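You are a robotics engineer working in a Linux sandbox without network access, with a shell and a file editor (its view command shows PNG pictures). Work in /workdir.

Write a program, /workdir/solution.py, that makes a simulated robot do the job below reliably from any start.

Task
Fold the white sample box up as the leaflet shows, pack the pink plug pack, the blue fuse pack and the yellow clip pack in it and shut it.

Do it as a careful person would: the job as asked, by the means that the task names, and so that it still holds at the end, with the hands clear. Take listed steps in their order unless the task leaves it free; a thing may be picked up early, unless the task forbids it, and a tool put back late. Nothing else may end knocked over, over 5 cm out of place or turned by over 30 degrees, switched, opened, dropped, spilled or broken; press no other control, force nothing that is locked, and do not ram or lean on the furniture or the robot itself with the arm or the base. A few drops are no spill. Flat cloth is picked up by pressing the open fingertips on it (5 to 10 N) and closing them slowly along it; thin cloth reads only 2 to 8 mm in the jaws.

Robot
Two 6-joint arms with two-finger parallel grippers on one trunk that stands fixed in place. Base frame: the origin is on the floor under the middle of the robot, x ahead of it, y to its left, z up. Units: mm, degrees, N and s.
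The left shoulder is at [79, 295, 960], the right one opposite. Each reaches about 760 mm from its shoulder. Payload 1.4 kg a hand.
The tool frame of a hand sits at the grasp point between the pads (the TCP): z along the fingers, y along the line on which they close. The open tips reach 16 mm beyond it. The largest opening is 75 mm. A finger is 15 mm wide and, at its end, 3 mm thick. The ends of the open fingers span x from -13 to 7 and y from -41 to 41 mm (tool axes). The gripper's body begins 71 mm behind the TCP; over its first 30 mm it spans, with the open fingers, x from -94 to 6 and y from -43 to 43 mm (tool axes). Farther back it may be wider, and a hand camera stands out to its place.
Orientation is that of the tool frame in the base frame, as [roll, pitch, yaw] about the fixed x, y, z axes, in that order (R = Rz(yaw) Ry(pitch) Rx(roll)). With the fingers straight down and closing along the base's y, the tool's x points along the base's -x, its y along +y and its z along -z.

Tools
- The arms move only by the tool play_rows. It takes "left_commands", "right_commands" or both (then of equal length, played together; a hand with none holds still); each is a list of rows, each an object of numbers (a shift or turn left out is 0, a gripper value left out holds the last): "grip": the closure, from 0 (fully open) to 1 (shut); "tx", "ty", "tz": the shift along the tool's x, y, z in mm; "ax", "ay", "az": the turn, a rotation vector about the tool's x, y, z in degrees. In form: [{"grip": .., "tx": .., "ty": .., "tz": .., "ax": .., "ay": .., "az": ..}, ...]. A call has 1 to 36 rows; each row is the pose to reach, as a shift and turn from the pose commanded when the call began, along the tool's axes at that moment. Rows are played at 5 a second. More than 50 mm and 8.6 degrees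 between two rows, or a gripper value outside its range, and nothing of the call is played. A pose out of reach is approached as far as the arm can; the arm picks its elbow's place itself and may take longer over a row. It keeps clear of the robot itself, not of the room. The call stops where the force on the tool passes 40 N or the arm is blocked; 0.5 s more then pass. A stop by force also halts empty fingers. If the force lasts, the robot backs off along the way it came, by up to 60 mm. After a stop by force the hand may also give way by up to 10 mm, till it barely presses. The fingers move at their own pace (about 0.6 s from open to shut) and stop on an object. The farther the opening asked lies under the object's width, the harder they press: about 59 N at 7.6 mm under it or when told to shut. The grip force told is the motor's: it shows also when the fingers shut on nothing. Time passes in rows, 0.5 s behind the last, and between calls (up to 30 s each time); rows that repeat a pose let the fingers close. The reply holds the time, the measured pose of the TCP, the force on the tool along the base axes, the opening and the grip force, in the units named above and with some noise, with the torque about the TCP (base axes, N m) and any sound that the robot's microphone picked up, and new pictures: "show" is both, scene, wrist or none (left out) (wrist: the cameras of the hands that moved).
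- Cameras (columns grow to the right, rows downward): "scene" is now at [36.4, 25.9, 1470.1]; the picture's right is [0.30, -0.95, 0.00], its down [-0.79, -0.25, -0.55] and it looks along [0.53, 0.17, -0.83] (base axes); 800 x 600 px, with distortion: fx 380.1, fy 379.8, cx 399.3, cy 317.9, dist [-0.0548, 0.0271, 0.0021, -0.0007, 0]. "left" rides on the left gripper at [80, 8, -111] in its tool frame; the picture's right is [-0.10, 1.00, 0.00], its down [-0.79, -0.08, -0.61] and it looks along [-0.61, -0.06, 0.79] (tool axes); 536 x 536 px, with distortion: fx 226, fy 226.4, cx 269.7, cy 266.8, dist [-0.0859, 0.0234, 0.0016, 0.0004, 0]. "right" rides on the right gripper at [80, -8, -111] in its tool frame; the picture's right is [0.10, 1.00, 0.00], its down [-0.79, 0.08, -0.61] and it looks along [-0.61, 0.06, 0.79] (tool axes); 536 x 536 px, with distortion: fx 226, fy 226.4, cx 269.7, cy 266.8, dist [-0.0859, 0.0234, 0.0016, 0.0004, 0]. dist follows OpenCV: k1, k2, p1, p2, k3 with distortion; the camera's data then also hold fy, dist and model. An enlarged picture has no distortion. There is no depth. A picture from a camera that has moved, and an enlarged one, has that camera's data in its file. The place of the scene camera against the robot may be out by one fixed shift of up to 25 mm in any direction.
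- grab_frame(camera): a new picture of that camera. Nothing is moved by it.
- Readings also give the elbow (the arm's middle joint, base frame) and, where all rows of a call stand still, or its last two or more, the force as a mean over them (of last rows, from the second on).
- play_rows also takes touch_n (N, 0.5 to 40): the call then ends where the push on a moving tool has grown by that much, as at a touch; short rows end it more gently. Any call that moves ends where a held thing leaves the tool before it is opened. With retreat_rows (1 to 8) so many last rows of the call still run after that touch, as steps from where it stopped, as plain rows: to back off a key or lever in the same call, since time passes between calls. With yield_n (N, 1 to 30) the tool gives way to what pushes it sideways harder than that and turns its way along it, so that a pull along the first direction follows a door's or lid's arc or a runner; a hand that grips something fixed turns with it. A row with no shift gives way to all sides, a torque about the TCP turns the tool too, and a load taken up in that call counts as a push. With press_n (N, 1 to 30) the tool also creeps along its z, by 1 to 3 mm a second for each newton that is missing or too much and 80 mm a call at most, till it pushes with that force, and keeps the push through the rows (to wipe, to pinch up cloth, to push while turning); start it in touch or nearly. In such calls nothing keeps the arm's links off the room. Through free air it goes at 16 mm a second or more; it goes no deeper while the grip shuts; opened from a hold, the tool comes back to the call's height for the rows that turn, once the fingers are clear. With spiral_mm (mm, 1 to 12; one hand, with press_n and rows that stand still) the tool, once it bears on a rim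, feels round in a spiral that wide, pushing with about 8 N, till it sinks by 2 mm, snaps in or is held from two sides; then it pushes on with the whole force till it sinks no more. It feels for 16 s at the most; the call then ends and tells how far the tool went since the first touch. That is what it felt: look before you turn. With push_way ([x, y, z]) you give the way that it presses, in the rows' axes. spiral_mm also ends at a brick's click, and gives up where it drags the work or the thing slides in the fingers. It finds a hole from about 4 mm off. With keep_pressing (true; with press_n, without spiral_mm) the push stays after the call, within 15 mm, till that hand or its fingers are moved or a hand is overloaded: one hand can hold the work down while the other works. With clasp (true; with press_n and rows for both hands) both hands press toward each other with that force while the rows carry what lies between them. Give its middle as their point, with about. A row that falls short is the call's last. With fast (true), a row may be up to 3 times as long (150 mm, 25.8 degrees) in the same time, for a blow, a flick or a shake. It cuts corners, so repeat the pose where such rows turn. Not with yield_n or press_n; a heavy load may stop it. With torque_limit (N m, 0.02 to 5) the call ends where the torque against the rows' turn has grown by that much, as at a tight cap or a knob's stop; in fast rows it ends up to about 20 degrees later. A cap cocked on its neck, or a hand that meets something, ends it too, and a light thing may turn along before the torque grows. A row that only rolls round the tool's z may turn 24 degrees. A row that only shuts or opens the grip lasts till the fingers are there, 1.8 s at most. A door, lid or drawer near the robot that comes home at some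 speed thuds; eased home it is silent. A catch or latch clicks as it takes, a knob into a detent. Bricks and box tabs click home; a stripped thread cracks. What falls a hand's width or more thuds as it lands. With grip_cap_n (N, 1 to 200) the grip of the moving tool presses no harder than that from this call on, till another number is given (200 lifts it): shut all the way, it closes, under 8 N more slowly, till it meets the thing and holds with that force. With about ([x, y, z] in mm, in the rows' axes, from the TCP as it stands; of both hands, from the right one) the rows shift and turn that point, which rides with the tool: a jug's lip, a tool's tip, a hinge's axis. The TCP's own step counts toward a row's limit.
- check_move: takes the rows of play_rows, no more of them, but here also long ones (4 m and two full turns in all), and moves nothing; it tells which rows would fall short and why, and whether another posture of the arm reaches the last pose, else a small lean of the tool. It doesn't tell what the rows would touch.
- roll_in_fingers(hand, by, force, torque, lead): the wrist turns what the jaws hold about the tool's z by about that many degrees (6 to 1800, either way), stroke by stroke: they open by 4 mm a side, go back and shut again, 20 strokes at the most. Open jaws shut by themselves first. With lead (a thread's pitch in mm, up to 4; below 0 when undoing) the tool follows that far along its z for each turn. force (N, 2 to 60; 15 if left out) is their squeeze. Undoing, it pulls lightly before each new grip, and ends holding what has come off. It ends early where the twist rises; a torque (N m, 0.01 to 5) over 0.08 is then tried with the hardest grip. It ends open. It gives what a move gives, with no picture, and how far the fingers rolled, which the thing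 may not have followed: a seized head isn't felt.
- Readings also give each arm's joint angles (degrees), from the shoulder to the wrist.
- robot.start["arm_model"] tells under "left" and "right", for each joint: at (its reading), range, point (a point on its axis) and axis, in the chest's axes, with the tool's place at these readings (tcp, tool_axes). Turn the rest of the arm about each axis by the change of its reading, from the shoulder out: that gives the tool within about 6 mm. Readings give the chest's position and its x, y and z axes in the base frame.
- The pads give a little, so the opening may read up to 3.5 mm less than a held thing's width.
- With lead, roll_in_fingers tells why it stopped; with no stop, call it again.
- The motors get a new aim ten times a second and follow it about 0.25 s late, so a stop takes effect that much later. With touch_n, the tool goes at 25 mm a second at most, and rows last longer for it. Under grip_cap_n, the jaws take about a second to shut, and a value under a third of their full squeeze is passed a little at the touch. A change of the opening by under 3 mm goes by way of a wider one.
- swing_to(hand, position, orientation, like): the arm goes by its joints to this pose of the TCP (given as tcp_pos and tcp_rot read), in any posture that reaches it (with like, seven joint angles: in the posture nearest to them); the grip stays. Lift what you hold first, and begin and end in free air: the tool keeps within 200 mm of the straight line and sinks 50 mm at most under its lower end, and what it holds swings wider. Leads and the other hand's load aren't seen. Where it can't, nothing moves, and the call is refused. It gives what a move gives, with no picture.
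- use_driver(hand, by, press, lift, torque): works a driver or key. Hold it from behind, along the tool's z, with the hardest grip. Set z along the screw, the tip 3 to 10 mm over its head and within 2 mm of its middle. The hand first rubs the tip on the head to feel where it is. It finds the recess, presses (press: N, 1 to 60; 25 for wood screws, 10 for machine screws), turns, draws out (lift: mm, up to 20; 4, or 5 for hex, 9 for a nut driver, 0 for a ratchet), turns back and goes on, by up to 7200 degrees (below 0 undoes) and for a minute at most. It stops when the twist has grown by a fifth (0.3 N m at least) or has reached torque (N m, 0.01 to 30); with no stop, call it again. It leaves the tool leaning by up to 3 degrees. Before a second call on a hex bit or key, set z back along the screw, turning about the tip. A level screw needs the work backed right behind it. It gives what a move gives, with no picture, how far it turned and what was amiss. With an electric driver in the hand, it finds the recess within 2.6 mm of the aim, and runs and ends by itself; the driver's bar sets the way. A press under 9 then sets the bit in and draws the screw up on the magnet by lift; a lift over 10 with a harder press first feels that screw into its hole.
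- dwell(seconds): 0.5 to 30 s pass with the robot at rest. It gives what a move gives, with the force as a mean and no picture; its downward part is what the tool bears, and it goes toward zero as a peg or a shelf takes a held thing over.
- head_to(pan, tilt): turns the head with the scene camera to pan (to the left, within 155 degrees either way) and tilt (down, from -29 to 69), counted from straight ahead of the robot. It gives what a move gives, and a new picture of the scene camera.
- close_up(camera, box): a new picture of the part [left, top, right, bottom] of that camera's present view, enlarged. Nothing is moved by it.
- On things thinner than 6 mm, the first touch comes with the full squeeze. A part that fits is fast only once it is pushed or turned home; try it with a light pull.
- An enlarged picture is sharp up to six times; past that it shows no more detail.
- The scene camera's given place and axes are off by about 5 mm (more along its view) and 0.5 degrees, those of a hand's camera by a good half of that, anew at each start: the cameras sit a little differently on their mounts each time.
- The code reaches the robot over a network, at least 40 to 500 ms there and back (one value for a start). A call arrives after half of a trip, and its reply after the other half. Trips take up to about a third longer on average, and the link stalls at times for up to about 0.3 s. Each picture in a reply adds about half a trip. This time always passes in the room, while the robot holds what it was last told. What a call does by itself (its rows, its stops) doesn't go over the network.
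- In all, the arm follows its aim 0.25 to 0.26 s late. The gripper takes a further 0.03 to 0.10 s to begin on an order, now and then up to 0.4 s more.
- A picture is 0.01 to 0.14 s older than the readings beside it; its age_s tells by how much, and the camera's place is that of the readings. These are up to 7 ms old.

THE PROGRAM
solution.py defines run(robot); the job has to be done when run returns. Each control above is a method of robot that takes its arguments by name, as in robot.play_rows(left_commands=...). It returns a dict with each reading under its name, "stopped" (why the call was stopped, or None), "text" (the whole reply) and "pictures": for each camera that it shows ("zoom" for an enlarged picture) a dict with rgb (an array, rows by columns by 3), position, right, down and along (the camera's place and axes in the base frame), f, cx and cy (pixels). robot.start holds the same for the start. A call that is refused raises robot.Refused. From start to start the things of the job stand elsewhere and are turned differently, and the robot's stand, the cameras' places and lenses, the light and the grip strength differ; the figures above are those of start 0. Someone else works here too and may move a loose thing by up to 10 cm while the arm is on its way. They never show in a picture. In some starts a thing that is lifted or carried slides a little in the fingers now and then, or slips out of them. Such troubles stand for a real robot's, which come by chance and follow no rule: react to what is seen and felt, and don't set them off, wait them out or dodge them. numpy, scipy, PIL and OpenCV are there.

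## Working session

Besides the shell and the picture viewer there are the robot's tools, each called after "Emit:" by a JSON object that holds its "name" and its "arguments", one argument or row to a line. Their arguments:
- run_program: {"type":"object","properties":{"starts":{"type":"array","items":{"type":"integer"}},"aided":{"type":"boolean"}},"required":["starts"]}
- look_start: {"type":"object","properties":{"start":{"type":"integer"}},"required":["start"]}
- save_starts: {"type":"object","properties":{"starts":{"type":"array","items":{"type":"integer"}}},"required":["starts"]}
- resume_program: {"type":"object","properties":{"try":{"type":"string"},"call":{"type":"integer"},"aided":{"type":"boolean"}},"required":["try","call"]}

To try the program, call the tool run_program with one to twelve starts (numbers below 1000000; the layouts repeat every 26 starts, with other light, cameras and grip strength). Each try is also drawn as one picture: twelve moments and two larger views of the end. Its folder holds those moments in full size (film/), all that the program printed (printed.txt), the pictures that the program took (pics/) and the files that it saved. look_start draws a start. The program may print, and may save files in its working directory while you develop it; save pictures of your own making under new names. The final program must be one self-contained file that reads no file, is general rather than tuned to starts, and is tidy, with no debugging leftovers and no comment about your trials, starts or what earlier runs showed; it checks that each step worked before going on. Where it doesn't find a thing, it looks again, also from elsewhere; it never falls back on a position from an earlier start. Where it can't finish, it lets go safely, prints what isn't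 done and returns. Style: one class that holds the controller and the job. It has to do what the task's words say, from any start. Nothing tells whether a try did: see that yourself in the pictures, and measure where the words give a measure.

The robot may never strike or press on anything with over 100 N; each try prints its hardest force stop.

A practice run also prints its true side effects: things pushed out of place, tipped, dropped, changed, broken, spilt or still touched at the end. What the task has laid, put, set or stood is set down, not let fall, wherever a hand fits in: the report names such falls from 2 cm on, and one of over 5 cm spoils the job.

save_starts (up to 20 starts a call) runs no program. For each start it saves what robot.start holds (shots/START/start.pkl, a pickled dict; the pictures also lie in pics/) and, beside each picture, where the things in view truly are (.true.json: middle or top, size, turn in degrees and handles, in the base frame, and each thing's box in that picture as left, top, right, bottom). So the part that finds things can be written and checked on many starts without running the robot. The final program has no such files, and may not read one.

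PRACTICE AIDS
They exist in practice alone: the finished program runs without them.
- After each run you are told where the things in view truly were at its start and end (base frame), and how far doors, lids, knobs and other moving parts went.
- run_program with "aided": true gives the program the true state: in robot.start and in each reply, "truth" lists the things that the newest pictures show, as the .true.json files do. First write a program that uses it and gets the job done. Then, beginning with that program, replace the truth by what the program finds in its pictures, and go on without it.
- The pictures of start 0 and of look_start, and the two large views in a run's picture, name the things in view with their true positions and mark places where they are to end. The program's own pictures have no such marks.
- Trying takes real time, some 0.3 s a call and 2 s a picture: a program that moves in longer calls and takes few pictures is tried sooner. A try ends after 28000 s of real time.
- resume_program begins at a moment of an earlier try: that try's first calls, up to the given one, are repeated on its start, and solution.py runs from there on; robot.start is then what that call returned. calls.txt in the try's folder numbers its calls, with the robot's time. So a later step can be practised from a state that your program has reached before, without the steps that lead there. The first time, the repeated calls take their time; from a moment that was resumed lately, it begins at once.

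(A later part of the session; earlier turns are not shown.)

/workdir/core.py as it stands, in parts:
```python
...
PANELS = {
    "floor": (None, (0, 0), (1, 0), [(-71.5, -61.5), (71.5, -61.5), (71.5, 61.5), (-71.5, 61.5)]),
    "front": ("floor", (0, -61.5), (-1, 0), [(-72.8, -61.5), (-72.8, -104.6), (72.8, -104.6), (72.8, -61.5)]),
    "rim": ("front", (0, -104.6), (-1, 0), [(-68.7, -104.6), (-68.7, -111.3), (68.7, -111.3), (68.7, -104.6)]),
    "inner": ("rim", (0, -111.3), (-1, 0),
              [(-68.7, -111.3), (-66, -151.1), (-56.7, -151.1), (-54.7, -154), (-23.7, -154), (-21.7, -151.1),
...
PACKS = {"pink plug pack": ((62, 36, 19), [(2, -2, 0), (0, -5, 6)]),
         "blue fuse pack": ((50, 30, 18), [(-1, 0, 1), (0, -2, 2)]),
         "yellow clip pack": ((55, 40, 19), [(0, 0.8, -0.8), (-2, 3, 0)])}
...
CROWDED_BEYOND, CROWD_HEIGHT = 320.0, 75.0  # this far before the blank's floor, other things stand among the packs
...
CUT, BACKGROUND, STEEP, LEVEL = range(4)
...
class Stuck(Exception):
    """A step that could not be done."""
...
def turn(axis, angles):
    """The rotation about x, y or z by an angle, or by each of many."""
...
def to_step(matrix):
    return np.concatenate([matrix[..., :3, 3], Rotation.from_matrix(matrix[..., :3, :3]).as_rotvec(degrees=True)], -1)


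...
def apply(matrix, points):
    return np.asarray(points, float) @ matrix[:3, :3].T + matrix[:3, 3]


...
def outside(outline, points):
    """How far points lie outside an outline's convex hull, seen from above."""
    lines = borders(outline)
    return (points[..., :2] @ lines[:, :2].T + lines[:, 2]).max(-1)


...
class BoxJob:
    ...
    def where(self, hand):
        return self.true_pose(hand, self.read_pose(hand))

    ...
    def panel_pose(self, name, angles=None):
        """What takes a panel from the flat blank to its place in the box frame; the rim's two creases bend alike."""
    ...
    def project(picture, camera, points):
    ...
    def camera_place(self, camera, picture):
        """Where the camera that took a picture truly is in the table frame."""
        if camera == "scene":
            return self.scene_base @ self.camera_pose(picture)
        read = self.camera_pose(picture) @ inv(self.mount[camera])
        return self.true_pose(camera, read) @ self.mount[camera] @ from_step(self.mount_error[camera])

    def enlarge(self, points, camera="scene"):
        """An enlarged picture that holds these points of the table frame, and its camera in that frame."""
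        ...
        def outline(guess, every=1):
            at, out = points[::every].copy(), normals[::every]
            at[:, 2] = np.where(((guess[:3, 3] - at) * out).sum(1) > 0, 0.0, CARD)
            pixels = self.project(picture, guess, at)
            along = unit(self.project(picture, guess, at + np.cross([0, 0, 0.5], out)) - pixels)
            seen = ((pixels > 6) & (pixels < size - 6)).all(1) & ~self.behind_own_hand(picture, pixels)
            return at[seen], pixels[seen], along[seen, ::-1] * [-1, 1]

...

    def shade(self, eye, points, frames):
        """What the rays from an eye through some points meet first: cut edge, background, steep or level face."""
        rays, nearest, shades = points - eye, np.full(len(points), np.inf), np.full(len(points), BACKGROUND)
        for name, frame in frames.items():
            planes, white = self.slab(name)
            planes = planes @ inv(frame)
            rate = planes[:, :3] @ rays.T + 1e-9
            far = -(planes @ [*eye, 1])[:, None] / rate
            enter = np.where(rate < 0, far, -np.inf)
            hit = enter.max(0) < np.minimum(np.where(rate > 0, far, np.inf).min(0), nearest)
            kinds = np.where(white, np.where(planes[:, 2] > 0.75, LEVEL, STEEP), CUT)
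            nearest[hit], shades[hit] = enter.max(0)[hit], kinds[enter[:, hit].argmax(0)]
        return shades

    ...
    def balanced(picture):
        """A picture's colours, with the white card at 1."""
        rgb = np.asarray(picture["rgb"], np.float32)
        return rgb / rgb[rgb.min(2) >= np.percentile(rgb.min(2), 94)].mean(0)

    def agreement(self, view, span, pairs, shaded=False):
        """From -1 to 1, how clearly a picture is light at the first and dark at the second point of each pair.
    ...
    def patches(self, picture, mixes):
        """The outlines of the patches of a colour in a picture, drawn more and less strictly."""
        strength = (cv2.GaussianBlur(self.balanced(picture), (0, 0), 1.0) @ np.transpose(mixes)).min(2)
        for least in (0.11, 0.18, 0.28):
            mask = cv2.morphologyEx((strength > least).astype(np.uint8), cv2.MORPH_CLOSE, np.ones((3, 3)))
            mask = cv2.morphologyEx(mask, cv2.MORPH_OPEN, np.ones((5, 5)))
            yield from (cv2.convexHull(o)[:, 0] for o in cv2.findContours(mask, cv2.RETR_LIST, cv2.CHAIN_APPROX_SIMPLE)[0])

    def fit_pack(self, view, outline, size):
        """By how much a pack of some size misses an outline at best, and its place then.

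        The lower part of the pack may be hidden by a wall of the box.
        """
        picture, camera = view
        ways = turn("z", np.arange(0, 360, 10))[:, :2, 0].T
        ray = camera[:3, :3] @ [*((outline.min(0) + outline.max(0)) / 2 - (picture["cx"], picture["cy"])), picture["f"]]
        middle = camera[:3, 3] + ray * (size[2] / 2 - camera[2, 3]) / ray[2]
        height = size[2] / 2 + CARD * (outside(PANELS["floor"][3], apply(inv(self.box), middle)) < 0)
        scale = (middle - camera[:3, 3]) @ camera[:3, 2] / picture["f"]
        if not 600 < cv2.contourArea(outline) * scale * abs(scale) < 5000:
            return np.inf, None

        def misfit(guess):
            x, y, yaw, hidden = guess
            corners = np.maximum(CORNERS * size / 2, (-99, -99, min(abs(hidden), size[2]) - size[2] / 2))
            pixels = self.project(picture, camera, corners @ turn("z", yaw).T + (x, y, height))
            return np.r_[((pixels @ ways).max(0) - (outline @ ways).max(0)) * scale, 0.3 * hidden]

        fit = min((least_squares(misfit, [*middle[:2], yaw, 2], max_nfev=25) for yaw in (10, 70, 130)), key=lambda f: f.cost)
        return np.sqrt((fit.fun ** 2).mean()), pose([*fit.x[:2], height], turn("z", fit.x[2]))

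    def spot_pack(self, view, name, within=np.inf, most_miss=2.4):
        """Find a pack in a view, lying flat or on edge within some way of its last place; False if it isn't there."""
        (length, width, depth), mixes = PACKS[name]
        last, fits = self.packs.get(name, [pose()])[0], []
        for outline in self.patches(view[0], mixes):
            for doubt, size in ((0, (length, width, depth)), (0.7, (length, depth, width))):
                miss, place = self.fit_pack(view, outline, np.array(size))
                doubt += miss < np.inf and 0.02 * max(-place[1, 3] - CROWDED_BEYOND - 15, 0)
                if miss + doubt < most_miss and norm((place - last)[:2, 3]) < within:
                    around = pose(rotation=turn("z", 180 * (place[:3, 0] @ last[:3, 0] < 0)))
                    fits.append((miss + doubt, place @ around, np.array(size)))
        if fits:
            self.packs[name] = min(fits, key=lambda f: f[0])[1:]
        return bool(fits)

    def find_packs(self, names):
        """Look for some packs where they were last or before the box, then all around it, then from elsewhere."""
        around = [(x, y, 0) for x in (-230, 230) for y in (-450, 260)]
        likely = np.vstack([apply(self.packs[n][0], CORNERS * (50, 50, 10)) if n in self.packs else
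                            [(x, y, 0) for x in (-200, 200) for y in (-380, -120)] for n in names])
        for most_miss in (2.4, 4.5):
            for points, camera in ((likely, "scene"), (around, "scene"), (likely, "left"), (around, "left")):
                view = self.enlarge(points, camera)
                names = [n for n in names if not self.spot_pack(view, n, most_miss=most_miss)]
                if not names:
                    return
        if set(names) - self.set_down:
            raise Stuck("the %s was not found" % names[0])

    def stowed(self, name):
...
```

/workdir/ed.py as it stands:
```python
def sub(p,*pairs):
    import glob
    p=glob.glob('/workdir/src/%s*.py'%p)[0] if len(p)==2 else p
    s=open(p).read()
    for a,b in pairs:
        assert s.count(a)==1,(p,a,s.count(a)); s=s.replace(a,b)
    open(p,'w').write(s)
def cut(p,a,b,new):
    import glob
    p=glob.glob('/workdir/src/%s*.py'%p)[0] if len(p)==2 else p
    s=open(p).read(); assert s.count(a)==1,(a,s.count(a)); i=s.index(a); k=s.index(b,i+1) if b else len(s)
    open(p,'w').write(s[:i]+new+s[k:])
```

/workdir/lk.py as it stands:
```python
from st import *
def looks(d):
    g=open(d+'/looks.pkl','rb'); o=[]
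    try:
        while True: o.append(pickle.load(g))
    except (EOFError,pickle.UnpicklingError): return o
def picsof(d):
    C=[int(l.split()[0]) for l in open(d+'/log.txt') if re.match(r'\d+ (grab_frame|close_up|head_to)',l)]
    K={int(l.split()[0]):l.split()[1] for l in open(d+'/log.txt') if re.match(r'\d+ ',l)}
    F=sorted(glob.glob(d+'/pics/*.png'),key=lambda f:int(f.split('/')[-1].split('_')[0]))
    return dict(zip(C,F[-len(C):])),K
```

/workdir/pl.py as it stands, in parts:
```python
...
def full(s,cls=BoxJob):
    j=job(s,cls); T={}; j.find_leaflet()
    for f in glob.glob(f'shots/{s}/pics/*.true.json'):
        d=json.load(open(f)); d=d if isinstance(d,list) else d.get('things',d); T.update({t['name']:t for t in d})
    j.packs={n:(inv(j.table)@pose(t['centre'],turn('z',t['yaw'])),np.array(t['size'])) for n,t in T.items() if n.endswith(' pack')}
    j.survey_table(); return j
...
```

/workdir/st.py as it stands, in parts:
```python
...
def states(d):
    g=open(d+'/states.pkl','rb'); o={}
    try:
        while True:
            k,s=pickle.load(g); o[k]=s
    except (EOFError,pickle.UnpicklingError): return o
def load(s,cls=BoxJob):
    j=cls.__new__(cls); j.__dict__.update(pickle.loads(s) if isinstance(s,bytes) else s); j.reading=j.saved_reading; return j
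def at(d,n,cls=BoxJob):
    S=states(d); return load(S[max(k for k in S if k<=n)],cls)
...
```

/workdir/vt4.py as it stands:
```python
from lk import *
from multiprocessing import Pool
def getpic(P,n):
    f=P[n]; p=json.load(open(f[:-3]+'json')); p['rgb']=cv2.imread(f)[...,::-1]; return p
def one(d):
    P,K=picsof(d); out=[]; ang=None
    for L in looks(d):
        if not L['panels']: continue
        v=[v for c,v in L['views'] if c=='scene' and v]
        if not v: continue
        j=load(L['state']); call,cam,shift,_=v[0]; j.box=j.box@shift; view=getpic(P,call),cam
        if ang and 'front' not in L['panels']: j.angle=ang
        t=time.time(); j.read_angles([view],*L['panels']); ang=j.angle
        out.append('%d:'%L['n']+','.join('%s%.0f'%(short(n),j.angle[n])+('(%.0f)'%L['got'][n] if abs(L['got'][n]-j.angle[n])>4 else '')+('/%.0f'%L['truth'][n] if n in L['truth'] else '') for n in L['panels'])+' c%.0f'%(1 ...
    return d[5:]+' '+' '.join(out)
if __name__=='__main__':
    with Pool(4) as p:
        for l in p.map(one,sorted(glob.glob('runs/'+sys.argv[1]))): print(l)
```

View /tmp/a.png

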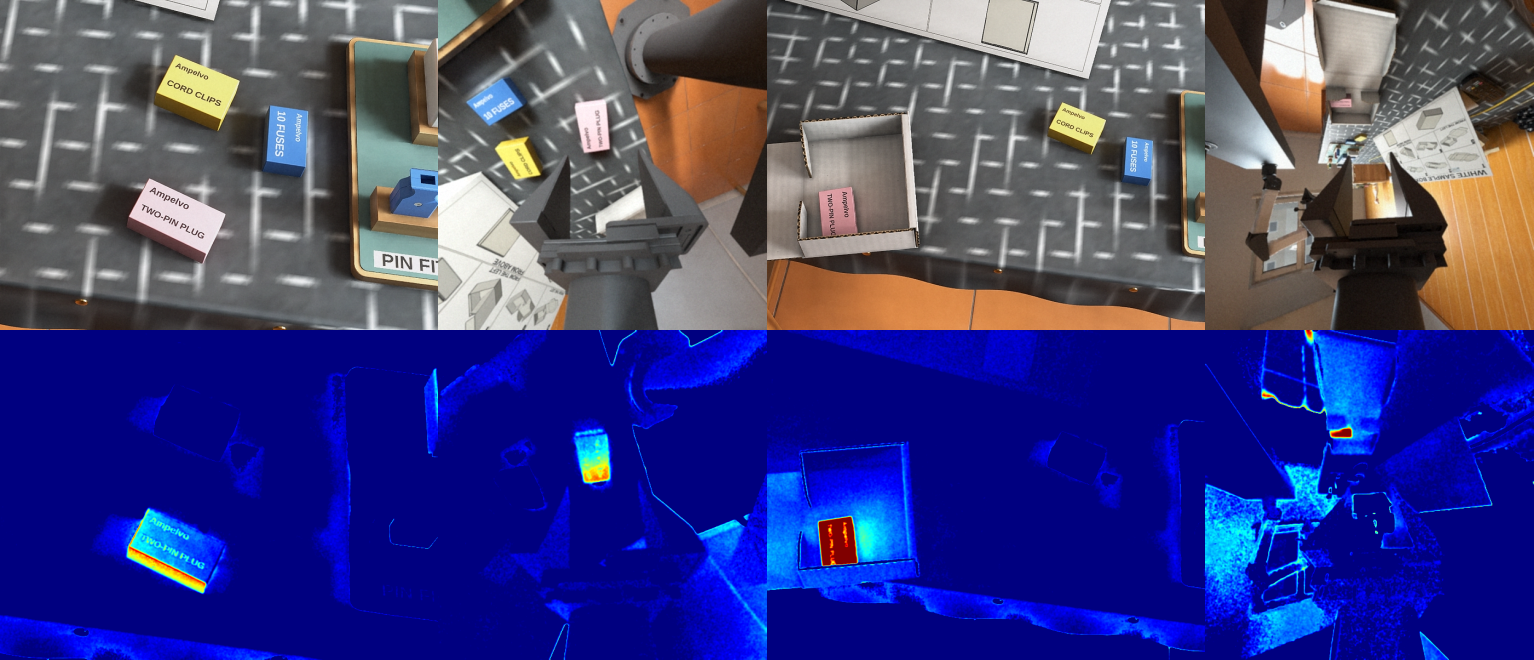

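```bash
cd /workdir; cat > /tmp/e.py <<'EOF'
from ed import *
sub('25',('''    def shade(self, eye, points, frames):
        """What the rays from an eye through some points meet first: cut edge, background, steep or level face."""
        rays, nearest, shades = points - eye, np.full(len(points), np.inf), np.full(len(points), BACKGROUND)
''','''    def shade(self, eye, points, frames, reach=np.inf):
        """What the rays from an eye through some points meet first: cut edge, background, steep or level face.

        With a reach of 1 the rays end at the points.
        """
        rays, nearest, shades = points - eye, np.full(len(points), reach), np.full(len(points), BACKGROUND)
'''),('''        rgb = np.asarray(picture["rgb"], np.float32)
        return rgb / rgb[rgb.min(2) >= np.percentile(rgb.min(2), 94)].mean(0)
''','''        rgb = np.asarray(picture["rgb"], np.float32)
        light, lightest = (rgb[rgb.min(2) >= level] for level in np.percentile(rgb.min(2), (80, 94)))
        return rgb / np.median(light / light.mean(1, keepdims=True), 0) / lightest.mean()
'''))
sub('60',('for least in (0.11, 0.18, 0.28):','for least in (0.07, 0.11, 0.18, 0.28):'),
('''        The lower part of the pack may be hidden by a wall of the box.
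        """
        picture, camera = view
        ways = turn("z", np.arange(0, 360, 10))[:, :2, 0].T
        ray = camera[:3, :3] @ [*((outline.min(0) + outline.max(0)) / 2 - (picture["cx"], picture["cy"])), picture["f"]]
        middle = camera[:3, 3] + ray * (size[2] / 2 - camera[2, 3]) / ray[2]
''','''        The pack's lower part may lie in deep shade, and it may reach on behind a wall of the box.
        """
        def at_height(pixels, z):
            rays = np.c_[pixels - (picture["cx"], picture["cy"]), np.full(len(pixels), picture["f"])] @ camera[:3, :3].T
            return camera[:3, 3] + rays * (z - camera[2, 3]) / rays[:, 2:]

        picture, camera = view
        ways = turn("z", np.arange(0, 360, 10))[:, :2, 0].T
        middle = at_height((outline.min(0) + outline.max(0))[None] / 2, size[2] / 2)[0]
'''),
('''            return np.inf, None

''','''            return np.inf, None
        beyond = at_height(outline[(outline @ ways).argmax(0)] + 3 * ways.T / scale, height + size[2] / 2)
        eye, *beyond = apply(inv(self.box), [camera[:3, 3], *beyond])
        walled = self.shade(eye, beyond, {n: self.panel_pose(n) for n in PANELS}, 1.0) != BACKGROUND

'''),
('''            return np.r_[((pixels @ ways).max(0) - (outline @ ways).max(0)) * scale, 0.3 * hidden]
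''','''            excess = ((pixels @ ways).max(0) - (outline @ ways).max(0)) * scale
            return np.r_[np.where(walled & (excess > 0), 0.1, 1) * excess, 0.3 * hidden]
'''),
('''                doubt += miss < np.inf and 0.02 * max(-place[1, 3] - CROWDED_BEYOND - 15, 0)
''','''                doubt += miss < np.inf and 0.02 * max(-place[1, 3] - CROWDED_BEYOND - 15, 0)
                doubt += miss < np.inf and name in self.packs and 0.02 * max(outside(self.ground, place[:3, 3]) - 40, 0)
'''),
('''        for most_miss in (2.4, 4.5):
            for points, camera in ((likely, "scene"), (around, "scene"), (likely, "left"), (around, "left")):
                view = self.enlarge(points, camera)
                names = [n for n in names if not self.spot_pack(view, n, most_miss=most_miss)]
                if not names:
                    return
        if set(names) - self.set_down:
            raise Stuck("the %s was not found" % names[0])
''','''        for most_miss in (2.4, 4.5):
            for points, camera in ((likely, "scene"), (around, "scene"), (likely, "left"), (around, "left")):
                if names:
                    view = self.enlarge(points, camera)
                    names = [n for n in names if not self.spot_pack(view, n, most_miss=most_miss)]
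            names = [n for n in names if n not in self.set_down]
        if names:
            raise Stuck("the %s was not found" % names[0])
'''))
EOF
PYTHONPATH=$PYTHONPATH:. python3 /tmp/e.py; cat > vt8.py <<'EOF'
# offline replay of spot_pack
from lk import *
from vt4 import getpic
from multiprocessing import Pool
class J(BoxJob):
    def fit_pack(s,*a):
        r=super().fit_pack(*a)
        if r[0]<9: s.fits.append((r[0],r[1],a[2][2]))
        return r
def one(d):
    P,K=picsof(d); out=[]; S=states(d); found={}
    for l in open(d+'/log.txt'):
        m=re.match(r'# (\d+) +pack (\w+) +(14)? *(.*)',l)
        if not m: continue
        n=int(m[1]); name=[k for k in PACKS if k.startswith(m[2])][0]
        k=max([k for k in S if k<=n] or [min(S)]); j=load(S[k],J); j.fits=[]
        if k>n: j.packs={}
        p=getpic(P,n); cam=P[n].split('_')[-1][:-4]
        if cam=='zoom': cam='scene' if p['position'][2]>1350 else 'left'
        view=({**p,'on hand':cam!='scene'},j.camera_place(cam,p))
        old=None if 'False' in m[4] else np.array(re.findall(r'-?\d+\.\d*',m[4])[:3],float)
        ok=j.spot_pack(view,name); new=to_step(inv(j.box)@j.packs[name][0])[[0,1,5]] if ok else None
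        F=sorted(j.fits,key=lambda f:f[0]); rival=min([f[0] for f in F if norm((f[1]-F[0][1])[:2,3])>25]+[9])
        out.append((d[5:],n,m[2],cam,old,new,F[0][0] if F else 9,rival,ok and j.packs[name][1][2]))
    return out
if __name__=='__main__':
    with Pool(2) as p: R=sum(p.map(one,sorted(glob.glob('runs/'+sys.argv[1]))),[])
    for d,n,name,cam,old,new,miss,rival,h in R:
        if old is None or new is None or norm((old-new)[:2])>2.5 or abs((old[2]-new[2]+90)%180-90)>5 or rival<3: print(d,n,name,cam,old,new,'%.1f %.1f'%(miss,rival),h)
    print(len(R),np.percentile([r[6] for r in R],[50,90,98]))
EOF
export OMP_NUM_THREADS=1 OPENBLAS_NUM_THREADS=1; time python3 vt8.py '07[45]_*'
```

```text
074_start0 5 blue scene [ 170.5 -236.9   12.8] [ 170.3 -236.8   13.2] 0.6 2.9 18
074_start0 508 pink scene [  67.6 -178.9   71.1] [  68.1 -178.9   71.6] 0.4 2.7 19
074_start0 508 blue scene [ 210.  -124.    10.7] [ 210.4 -123.8   10.5] 0.3 2.8 18
074_start0 509 blue scene [ 210.1 -124.1   10.5] [ 210.2 -123.9   10.5] 0.3 2.8 18
074_start0 511 pink left [  61.7 -186.1   70.3] [  61.6 -185.8   70.3] 0.6 2.3 19
074_start0 533 blue scene [ 209.4 -124.    10.3] [ 209.8 -124.    10.5] 0.2 2.8 18
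074_start0 536 blue left None [ 228.6 -124.2   11. ] 0.8 2.3 18
074_start0 540 blue scene [ 209.6 -124.    10.3] [ 209.8 -124.    10.4] 0.2 2.8 18
074_start0 542 blue left None [ 227.1 -123.7   11.5] 0.7 2.3 18
074_start0 561 yell left [187.4 -55.6 -46.5] [187.4 -55.6 -46.5] 0.4 1.0 19
074_start1 5 blue scene [ -51.8 -220.1  -75.6] [ -51.1 -220.1  -75.4] 0.4 2.7 18
074_start1 5 yell scene [  32.6 -241.9  -81.3] [  33.1 -241.8  -80.6] 0.3 2.8 19
074_start1 828 blue scene [ -89.9 -214.7  -96. ] [ -89.6 -214.8  -95.9] 0.5 2.9 18
074_start1 828 yell scene [ -18.6 -264.9 -101.9] [ -18.2 -265.  -101.2] 0.3 2.4 19
074_start1 829 blue scene [ -89.9 -214.7  -96.1] [ -89.6 -214.7  -95.9] 0.5 2.9 18
074_start1 829 yell scene [ -18.5 -265.  -102. ] [ -18.3 -264.9 -101.4] 0.4 2.3 19
074_start1 831 pink left None [-154.  -156.4   15. ] 0.8 2.5 19
074_start1 835 blue scene [ -89.9 -214.8  -96.1] [ -89.7 -214.9  -95.9] 0.5 2.9 18
074_start1 835 yell scene [ -18.5 -265.2 -102. ] [ -18.2 -264.9 -100.9] 0.3 2.2 19
074_start1 837 pink left [-154.1 -152.9   15.8] [-153.9 -153.7   16.3] 0.5 2.6 19
074_start1 857 blue left [-168.6 -204.1 -107. ] [-168.7 -204.3 -106.9] 0.7 2.1 18
074_start1 880 blue left [-213.2 -204.  -110.6] [-213.5 -204.3 -110.4] 0.7 2.3 18
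074_start1 905 yell right [-180.7 -264.3 -120.7] [-180.7 -264.3 -120.7] 0.5 2.4 19
074_start1 925 yell right [-185.4 -261.8 -121.2] [-185.4 -261.8 -121.2] 0.5 2.5 19
074_start10 5 blue scene [  71.2 -224.7  -80.2] [  71.3 -224.7  -80.3] 0.3 2.7 18
074_start10 5 yell scene [ 131.8 -188.4  -83.8] [ 132.  -188.3  -83.9] 0.4 2.2 19
074_start10 508 pink left [  -6.1 -229.8   21.6] [  -4.7 -228.3   22.3] 0.7 1.2 19
074_start10 529 blue right [  65.7 -223.7  -87.7] [  66.2 -223.6  -87.2] 0.3 0.5 18
074_start10 546 blue right [  63.8 -225.2  -88.3] [  63.8 -225.2  -88.3] 0.3 0.7 18
074_start12 5 blue scene [ -14.4 -223.7  -88.2] [ -13.8 -224.   -88.8] 0.3 2.0 18
074_start12 493 pink left [ -95.5 -131.7  -85.1] [ -95.2 -134.7  -85.7] 0.8 1.0 19
074_start12 509 pink scene [26.8 22.  -0.4] [26.7 21.9  0.1] 0.3 2.7 19
074_start12 510 blue scene [ -23.9 -211.7 -100.2] [ -23.7 -211.7 -100.2] 0.2 2.9 18
074_start12 514 blue left [ -17.7 -213.   -98.4] [ -17.3 -213.2  -99.6] 0.5 1.3 18
074_start12 536 yell left None None 1.3 2.0 False
074_start12 541 yell left None None 1.4 2.0 False
074_start2 5 blue scene [ -45.9 -209.    -4.7] [ -45.3 -209.3   -3.9] 0.2 2.4 18
074_start2 457 blue scene [ -54.5 -206.5   -6.3] [ -54.2 -206.7   -6.2] 0.2 2.9 18
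074_start2 457 yell scene [  13.7 -238.1   56.7] [  14.1 -238.2   56.7] 0.4 2.2 19
074_start2 458 blue scene [ -54.4 -206.6   -6.3] [ -54.2 -206.6   -6.2] 0.2 2.8 18
074_start2 458 yell scene [  13.7 -238.    56.7] [  14.2 -238.3   56.6] 0.3 2.2 19
074_start2 460 pink left [-129.9 -164.7   57.5] [-130.2 -165.1   57.4] 1.2 1.6 19
074_start3 5 blue scene [-175.6 -151.5   -1.9] [-175.5 -151.7   -2.1] 0.3 1.9 18
074_start3 723 pink scene [-133.1 -200.5   36. ] [-132.3 -201.6   36. ] 0.5 2.6 19
074_start3 723 blue scene [-172.7 -110.5  -13.1] [-172.4 -110.9  -12.7] 0.2 2.8 18
074_start3 723 yell scene [ -28.  -218.5   67.9] [ -27.6 -218.7   68. ] 0.2 1.9 19
074_start3 724 pink scene [-133.  -200.5   36.2] [-132.4 -201.4   36.4] 0.5 2.0 19
074_start3 724 blue scene [-172.7 -110.6  -13.2] [-172.4 -110.9  -12.6] 0.2 2.8 18
074_start3 724 yell scene [ -28.  -218.5   67.7] [ -27.7 -218.6   68.1] 0.2 1.9 19
074_start3 726 pink right [-135.7 -207.4   36.4] [-135.  -207.1   36.1] 0.5 1.2 19
074_start3 748 pink scene [ -98.4 -126.4   24.6] [ -97.9 -127.4   24.3] 0.4 2.7 19
074_start3 748 blue scene [-123.3  -27.2  -25. ] [-123.2  -27.3  -24.5] 0.3 2.9 18
074_start3 748 yell scene [  -3.8 -168.6   56.8] [  -3.5 -168.9   56.8] 0.2 1.9 19
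074_start3 750 pink right [-101.  -131.9   24.4] [-100.6 -131.8   24.5] 0.3 2.1 19
074_start3 767 pink left [-41.   -2.6  -1.2] [-42.1  -2.9  -0.3] 0.9 1.9 19
074_start3 787 blue scene [-140.7  -49.6  -25.6] [-140.6  -49.8  -25.5] 0.2 2.6 18
074_start3 789 blue left [-142.9  -52.1  -24.6] [-142.7  -52.3  -24.4] 0.3 2.5 18
074_start4 501 pink left [ -54.2 -295.9   77.3] [ -54.2 -294.9   75.9] 0.7 1.5 19
074_start4 515 pink scene None [ -37.5   29.6 -177. ] 0.8 9.0 19
074_start4 516 pink scene None [ -36.    30.1 -176.7] 0.7 3.5 19
074_start4 517 pink left None [ -38.6   30.6 -169.7] 1.7 9.0 19
074_start4 518 pink left None [ -40.2   30.6 -170.1] 1.1 1.5 19
074_start4 519 pink scene [ -33.    29.2 -175.2] [ -37.4   29.4 -176.6] 0.8 9.0 19
074_start4 538 blue left [  64.8 -202.7  -83.3] [  64.9 -202.7  -83.3] 0.4 1.8 18
074_start4 555 yell left [ -35.2 -185.3   83.1] [ -35.2 -185.3   83. ] 0.5 1.8 19
074_start5 344 pink left [ -64.4 -237.8   58.2] [ -64.2 -238.    58.4] 0.5 1.9 19
074_start5 360 blue right [  -1.1 -330.7  -12.7] [  -1.1 -330.7  -12.8] 0.4 1.4 18
074_start5 376 yell left [  47.9 -271.5   59.7] [  49.3 -272.3   59.9] 0.6 2.7 19
074_start6 5 blue scene [ 165.6 -194.9   83.1] [ 166.2 -194.7   82.6] 0.6 2.9 18
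074_start6 590 pink left [-108.9 -251.3 -112. ] [-109.2 -250.1 -114.4] 0.5 1.6 19
074_start6 606 pink scene [-30.9  28.6  -3.1] [-34.2  28.5  -3. ] 0.7 9.0 19
074_start6 625 yell left [-133.6 -127.2 -107.9] [-133.3 -127.3 -108.2] 0.3 2.2 19
074_start7 5 blue scene [  21.  -328.1   11.3] [  21.6 -328.4   12.1] 0.3 2.6 18
074_start7 456 blue scene [  46.5 -333.9   11.1] [  46.7 -333.9   11.3] 0.2 2.9 18
074_start7 456 yell scene [  70.5 -230.8  -63.7] [  70.6 -230.8  -64. ] 0.3 2.2 19
074_start7 457 blue scene [  46.5 -333.9   11.3] [  46.6 -334.    11.4] 0.2 2.9 18
074_start7 457 yell scene [  70.3 -230.8  -63.8] [  70.7 -230.9  -63.9] 0.3 2.2 19
074_start7 461 pink left None None 2.8 3.3 False
074_start7 464 blue scene [  46.5 -333.9   11.1] [  46.7 -333.9   11.3] 0.2 2.9 18
074_start7 464 yell scene [  70.5 -230.8  -63.8] [  70.6 -230.8  -64. ] 0.3 2.2 19
074_start7 466 pink left None None 2.7 2.8 False
074_start7 508 yell right [  70.2 -230.5  -63.2] [  70.2 -230.5  -63.2] 0.3 1.7 19
074_start8 5 blue scene [ -55.9 -208.9  -71.8] [ -55.4 -209.   -72.6] 0.4 2.3 18
074_start8 5 yell scene [ 116.2 -250.5  -85.3] [ 116.5 -251.1  -84.7] 0.4 2.1 19
074_start8 353 pink right [  45.1 -311.6  -54. ] [  45.4 -311.8  -54. ] 0.4 1.5 19
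074_start8 369 blue scene [ -46.  -200.5  -79.4] [ -46.  -200.6  -79.6] 0.4 2.6 18
074_start8 372 blue right [ -45.7 -202.   -79.7] [ -45.3 -202.   -79.7] 0.5 1.2 18
074_start8 388 yell right [ 119.2 -263.1  -92.8] [ 119.2 -263.1  -92.8] 0.4 2.2 19
074_start9 5 blue scene [-126.9 -250.8   70.2] [-126.6 -251.1   70.2] 0.4 2.5 18
074_start9 5 yell scene [ -41.6 -219.3   68.1] [ -41.1 -219.5   68.6] 0.2 2.7 19
074_start9 729 pink scene None [-110.2 -120.3   95. ] 0.4 9.0 19
074_start9 731 pink scene [-111.1 -119.5   94.9] [-110.1 -120.4   94.9] 0.3 1.8 19
074_start9 731 blue scene [ -60.3 -201.3   73.4] [ -60.1 -201.5   73.8] 0.4 2.4 18
074_start9 731 yell scene [  23.1 -165.2   71.4] [  23.4 -165.4   71.5] 0.3 2.5 19
074_start9 733 pink left [-110.6 -120.3   95.2] [-110.4 -121.3   94. ] 0.8 1.1 19
074_start9 749 blue scene [ -60.2 -201.5   73.6] [ -60.4 -201.4   73.5] 0.6 2.7 18
074_start9 750 blue scene [ -60.6 -201.1   73.6] [ -60.5 -201.1   73.8] 0.4 3.0 18
074_start9 750 yell scene [  23.1 -165.1   71.4] [  23.4 -165.3   71.4] 0.2 2.8 19
074_start9 780 yell right [  20.5 -165.7   70.8] [  21.  -165.9   70.8] 0.2 1.8 19
075_start26 659 blue scene [ 209.9 -122.7    7.8] [ 210.2 -122.6    8. ] 0.3 3.0 18
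075_start26 660 blue scene [ 209.9 -122.8    7.9] [ 209.9 -122.8    7.9] 0.3 3.0 18
075_start26 662 pink left [  63.  -177.4   66.9] [  64.4 -172.6   66.3] 1.7 1.8 19
075_start26 684 blue scene [ 209.8 -122.7    7.6] [ 210.2 -122.7    7.9] 0.2 3.0 18
075_start26 684 yell scene [182.5 -58.4 -47.6] [182.8 -58.3 -47.4] 0.2 2.3 19
075_start26 686 blue left [ 222.3 -123.     7.6] [ 222.6 -122.9    7.8] 0.4 0.9 18
075_start26 704 yell right [183.8 -58.5 -48.7] [183.8 -58.5 -48.7] 0.3 2.0 19
075_start26 724 yell left None [-47.2  -1.2 -92.8] 1.3 2.1 19
075_start27 5 blue scene [ -51.4 -219.8  -75.4] [ -51.  -220.   -75.2] 0.3 2.9 18
075_start27 476 blue scene [ -19.8 -237.2  -84.4] [ -19.7 -237.3  -84.4] 0.2 2.9 18
075_start27 476 yell scene [  59.7 -272.2  -89.7] [  60.1 -272.3  -89.5] 0.2 1.9 19
075_start27 477 blue scene [ -19.9 -237.1  -84.2] [ -19.7 -237.3  -84.4] 0.2 2.9 18
075_start27 477 yell scene [  59.8 -272.2  -89.8] [  60.1 -272.3  -89.5] 0.2 1.9 19
075_start27 479 pink left [ -98.3 -191.3   27.2] [ -98.3 -191.4   27.4] 0.3 2.5 19
075_start27 492 blue scene [ -19.9 -237.1  -84.1] [ -19.7 -237.3  -84.4] 0.2 3.0 18
075_start27 492 yell scene [  59.8 -272.2  -89.6] [  60.1 -272.3  -89.3] 0.2 1.9 19
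075_start27 494 pink left [ -96.9 -187.    26.5] [ -96.9 -187.    26.5] 0.3 2.1 19
075_start27 515 blue right [ -21.1 -238.2  -83.6] [ -21.6 -238.9  -82.1] 0.6 2.0 18
075_start27 532 yell right [  57.7 -273.5  -88.4] [  58.1 -273.5  -88.4] 0.4 1.7 19
075_start28 5 blue scene [ -46.1 -209.2   -4.9] [ -45.6 -209.3   -4.2] 0.3 2.9 18
075_start28 510 pink scene [-137.7 -157.1   55.1] [-137.1 -157.8   55.5] 0.4 2.7 19
075_start28 510 blue scene [ -62.5 -202.3  -10.4] [ -62.3 -202.3  -10. ] 0.3 2.8 18
075_start28 510 yell scene [   3.7 -238.    52.4] [   4.  -238.1   52.1] 0.7 2.2 19
075_start28 511 pink scene [-137.6 -157.2   55.2] [-137.  -158.    55.7] 0.4 2.6 19
075_start28 511 blue scene [ -62.5 -202.3  -10.4] [ -62.3 -202.3  -10. ] 0.3 2.8 18
075_start28 511 yell scene [   3.7 -238.    52.7] [   4.  -238.1   52.1] 0.7 2.2 19
075_start28 513 pink right [-136.7 -159.8   57.4] [-26.5  16.3  96.1] 1.0 1.6 19
075_start28 536 blue right [ -63.1 -202.9   -9. ] [ -62.9 -203.    -8.9] 0.3 1.5 18
075_start28 553 yell right [   5.3 -234.6   53.4] [   5.2 -234.6   53.5] 0.4 2.4 19
075_start29 5 blue scene [-176.  -151.1   -2.4] [-175.5 -151.4   -1.9] 0.2 2.9 18
075_start29 599 blue scene [-169.3 -155.2   -6.1] [-169.1 -155.3   -5.7] 0.2 2.9 18
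075_start29 599 yell scene [ -12.1 -244.7   75. ] [ -11.7 -244.9   75. ] 0.2 1.9 19
075_start29 600 blue scene [-169.3 -155.2   -6.1] [-169.1 -155.3   -5.7] 0.2 2.9 18
075_start29 600 yell scene [ -12.1 -244.7   75.1] [ -11.7 -244.9   75.1] 0.2 1.9 19
075_start29 602 pink right [-120.  -244.9   43.2] [-120.2 -245.1   43.2] 0.4 1.1 19
075_start29 615 blue scene [-169.2 -155.2   -5.9] [-168.8 -155.5   -5.4] 0.2 1.1 18
075_start29 618 blue left [-170.1 -158.3   -4.6] [-170.4 -159.2   -3.9] 0.9 1.5 18
075_start29 636 yell right [  -6.7 -245.6   76.5] [  -6.7 -245.6   76.5] 0.4 1.8 19
075_start29 652 yell right [  -9.6 -246.2   76.8] [  -9.7 -245.8   77.1] 0.4 2.7 19
075_start29 669 yell left [ -69.2 -127.1    0.5] [ -69.  -127.1    0.1] 0.6 1.3 19
075_start31 5 blue scene [ -29.8 -317.4  -12.9] [ -29.5 -317.6  -12.8] 0.4 1.5 18
075_start31 417 pink scene None [ -72.2 -215.3   53.8] 0.7 9.0 19
075_start31 418 pink scene None [ -71.8 -212.8   53.6] 2.1 4.2 19
075_start31 419 pink left [ -68.4 -200.2   54.9] [ -68.7 -204.5   54.7] 1.2 1.3 19
075_start31 420 pink scene None [ -72.  -215.4   53.6] 0.6 9.0 19
075_start31 421 pink scene None [ -71.6 -213.7   54.4] 2.2 3.8 19
075_start31 422 pink left [ -68.3 -199.1   54.5] [ -68.8 -205.6   54.8] 1.2 1.3 19
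075_start31 424 pink left None [ -70.5 -218.5   54.6] 0.9 1.9 19
075_start31 427 pink scene None [ -71.9 -215.6   53.9] 0.6 9.0 19
075_start31 428 pink scene None [ -71.9 -213.1   54.3] 2.0 3.8 19
075_start31 429 pink left [ -68.3 -203.6   55.3] [ -68.9 -211.8   55.3] 0.3 1.6 19
075_start31 431 pink left None None 1.9 3.4 False
075_start31 451 pink scene None [-36.5  20.5   5.9] 1.5 4.6 19
075_start31 452 pink scene None [-36.5  21.1   4.4] 1.4 3.4 19
075_start31 453 pink left None [-35.3  25.9   3. ] 1.4 2.3 19
075_start31 454 pink left [-240.4 -343.2   73.5] [-33.7  20.   11.4] 1.5 1.9 19
075_start31 456 pink left None None 2.6 3.0 False
075_start31 465 pink scene None None 2.7 3.9 False
075_start31 465 yell scene [  49.8 -254.6   57.1] [  50.2 -254.5   57.8] 0.6 2.2 19
075_start31 466 pink scene None [-35.7  21.8   3.3] 1.9 3.3 19
075_start31 467 pink left None [-35.4  25.8   1.5] 1.6 1.7 19
075_start31 468 pink left [-33.1  19.2  24.9] [-35.1  20.5  11.3] 0.9 1.4 19
075_start31 470 pink left None None 2.4 7.5 False
075_start31 477 pink scene None [-34.7  29.1  16.2] 1.3 7.5 19
075_start31 478 pink scene None [-34.8  29.1  16.4] 1.3 4.0 19
075_start31 479 pink left None [-33.2  33.1  13.8] 1.6 2.6 19
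075_start31 480 pink left None [-31.5  27.9  22.2] 1.3 1.4 19
075_start31 481 pink scene [-32.1  28.7  16.9] [-34.7  29.1  16.2] 1.3 7.4 19
075_start31 483 pink left None None 3.4 4.8 False
075_start31 538 yell left [  54.7 -253.8   57.9] [  55.1 -254.1   57.9] 0.6 2.4 19
075_start32 5 blue scene [ 165.1 -195.3   83.4] [ 165.9 -195.    82.6] 0.7 1.8 18
075_start32 613 pink left None None 2.5 2.6 False
075_start32 618 pink left [ -12.7 -301.   -95.6] None 1.6 2.0 False
075_start32 634 pink scene [-26.8  23.9  -1.5] [-27.   23.9  -1.5] 0.7 2.7 19
075_start32 659 blue left [  97.9 -268.6   59.6] [  98.5 -269.2   59.9] 0.6 1.3 18
075_start32 676 yell left [ -65.9 -195.6  -95.7] [ -65.4 -195.8  -95.8] 0.4 2.5 19
075_start32 693 yell left [ -68.  -194.8  -96.1] [ -67.7 -194.7  -96. ] 0.3 2.2 19
075_start33 5 blue scene [  21.4 -328.6   11.2] [  21.4 -328.6   11.2] 0.3 2.6 18
075_start33 666 pink scene [ -75.7 -268.   -90.4] [ -74.9 -268.7  -90.7] 0.2 2.6 19
075_start33 666 blue scene [  24.6 -325.8   10.8] [  24.7 -325.8   10.7] 0.2 2.9 18
075_start33 666 yell scene [  49.2 -222.8  -64.2] [  49.5 -222.8  -64.3] 0.2 2.2 19
075_start33 667 blue scene [  24.6 -325.9   10.7] [  24.8 -325.9   10.9] 0.2 2.9 18
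075_start33 667 yell scene [  49.1 -222.7  -64. ] [  49.3 -222.8  -64.3] 0.3 2.2 19
075_start33 669 pink left [ -74.9 -266.4  -89.5] [ -74.9 -266.   -89.4] 1.4 1.6 19
075_start33 710 yell right [  46.4 -221.5  -63.9] [  46.4 -221.5  -63.9] 0.3 1.2 19
075_start34 5 blue scene [ -55.4 -209.   -72. ] [ -55.4 -209.1  -72.4] 0.4 2.5 18
075_start34 5 yell scene [ 116.6 -250.7  -82.7] [ 116.5 -251.1  -84.1] 0.5 3.0 19
075_start34 707 pink scene [  71.2 -319.6  -48. ] [  71.8 -319.9  -48.4] 0.3 3.0 19
075_start34 710 pink right [  67.5 -322.9  -48.5] [  67.4 -322.9  -48.1] 0.3 1.4 19
075_start34 727 blue left [ -28.3 -226.8  -73. ] [ -28.2 -227.   -72.8] 0.5 1.5 18
075_start35 5 blue scene [-127.1 -250.4   70.8] [-126.6 -250.8   70.9] 0.3 2.5 18
075_start35 5 yell scene [ -41.2 -219.5   68. ] [ -40.8 -219.7   68.4] 0.3 2.6 19
075_start37 436 pink left [-133.2 -196.1  -55.5] [-132.8 -196.4  -56.1] 0.3 2.2 19
075_start37 475 yell left [ -54.7 -242.8  -90.7] [ -54.7 -242.8  -90.7] 0.3 1.6 19
075_start38 5 blue scene [ -14.5 -223.7  -88.1] [ -13.9 -223.9  -88.3] 0.2 2.2 18
075_start38 468 pink left [-104.7 -125.2  -91.4] [-104.6 -124.8  -91.3] 0.5 1.3 19
075_start38 486 blue scene [ -50.6 -205.4 -103.7] [ -50.4 -205.5 -103.6] 0.2 3.0 18
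075_start38 486 yell scene [-130.2 -231.  -104.7] [-130.2 -231.  -104.6] 0.3 1.5 19
075_start38 488 blue left [ -45.7 -209.  -100.8] [ -45.4 -209.2 -101.2] 0.4 2.9 18
075_start38 502 yell scene [-130.4 -231.2 -104.5] [-130.2 -231.4 -104.5] 0.3 2.8 19
075_start38 504 yell left [-129.2 -238.2 -101.8] [-130.2 -240.6 -103. ] 1.3 3.7 19
570 [0.3 0.8 1.8]
real	2m45.966s
user	5m22.894s
sys	0m4.262s
```

```bash
cd /workdir; cat > /tmp/v.py <<'EOF'
from lk import *
from vt4 import getpic
ims=[]
for d,n,name in (('074_start7',466,0),('075_start32',613,0),('075_start31',431,0),('075_start26',662,0),('075_start31',470,0),('075_start31',465,0),('074_start12',536,2),('075_start38',504,2)):
    d='runs/'+d; P,K=picsof(d); j=at(d,n); name=list(PACKS)[name]
    p=getpic(P,n); im=np.ascontiguousarray(p['rgb'][...,::-1]); s=(cv2.GaussianBlur(j.balanced(p),(0,0),1.0)@np.transpose(PACKS[name][1])).min(2)
    cam=P[n].split('_')[-1][:-4].replace('zoom','scene'); c=j.packs[name][0][:3,3] if n!=465 else apply(j.box,(-30,20,10)); u=j.project(p,j.camera_place(cam,p),c).astype(int); r=70
    g=cv2.applyColorMap(np.uint8(np.clip(s/0.4,0,1)*255),cv2.COLORMAP_JET)
    ims.append(cv2.resize(np.vstack([cv2.copyMakeBorder(a,r,r,r,r,0)[u[1]:u[1]+2*r,u[0]:u[0]+2*r] for a in (im,g)]),(190,380)))
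    print(d,n,p['rgb'][u[1]-3:u[1]+3,u[0]-12:u[0]+12].reshape(-1,3).max(0))
cv2.imwrite('/tmp/a.png',np.hstack(ims))
EOF
PYTHONPATH=$PYTHONPATH:. python3 /tmp/v.py
```

```text
runs/074_start7 466 [215 178 177]
runs/075_start32 613 [255 238 229]
runs/075_start31 431 [255 239 249]
runs/075_start26 662 [254 183 175]
runs/075_start31 470 [208 146 148]Traceback (most recent call last):
  File "/tmp/v.py", line 9, in <module>
    ims.append(cv2.resize(np.vstack([cv2.copyMakeBorder(a,r,r,r,r,0)[u[1]:u[1]+2*r,u[0]:u[0]+2*r] for a in (im,g)]),(190,380)))
               ~~~~~~~~~~^^^^^^^^^^^^^^^^^^^^^^^^^^^^^^^^^^^^^^^^^^^^^^^^^^^^^^^^^^^^^^^^^^^^^^^^^^^^^^^^^^^^^^^^^^^^^^^^^^^^^
cv2.error: OpenCV(4.12.0) /io/opencv/modules/imgproc/src/resize.cpp:4208: error: (-215:Assertion failed) !ssize.empty() in function 'resize'
```

View /tmp/a.png

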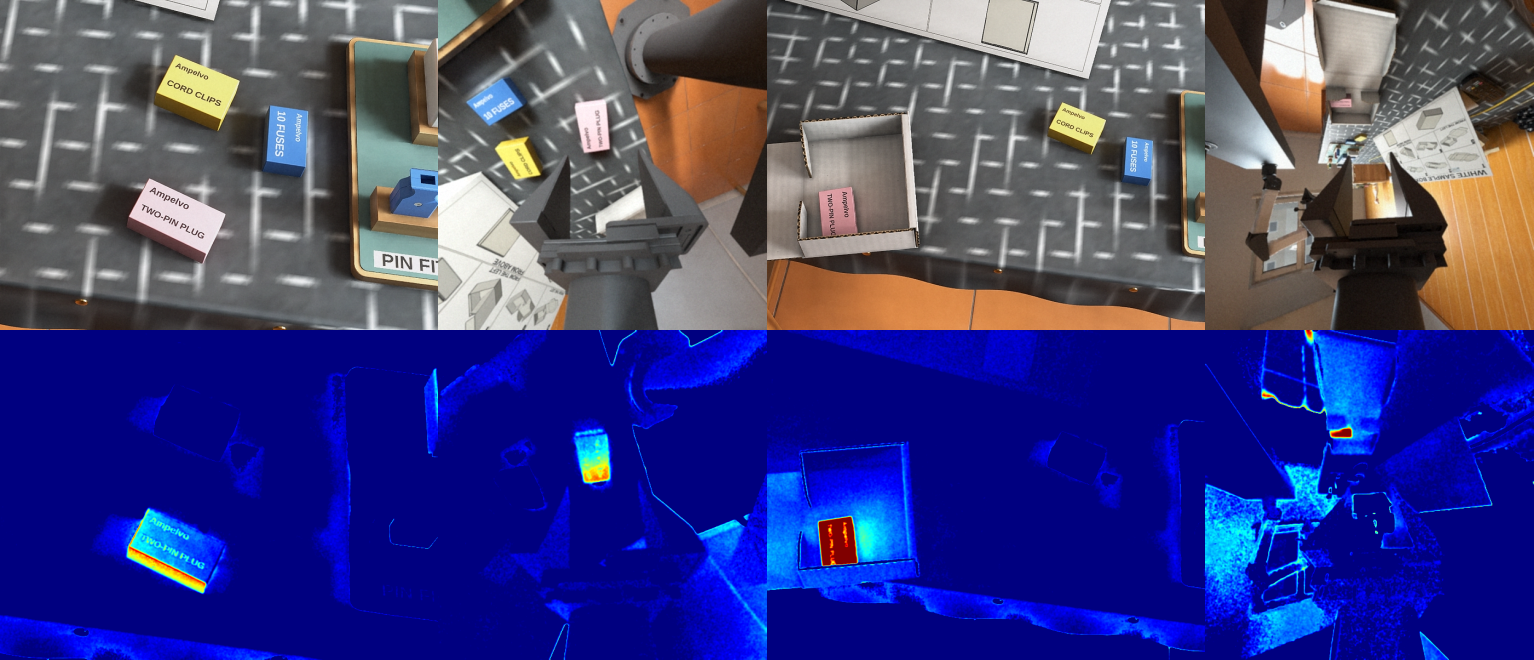

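```bash
cd /workdir; sed -i 's/c).astype(int); r=70/c).astype(int).clip(30,500); r=70/' /tmp/v.py; PYTHONPATH=$PYTHONPATH:. python3 /tmp/v.py | tail -3
```

```text
runs/075_start31 465 [238 225 218]
runs/074_start12 536 [239 237 216]
runs/075_start38 504 [241 225 153]
```

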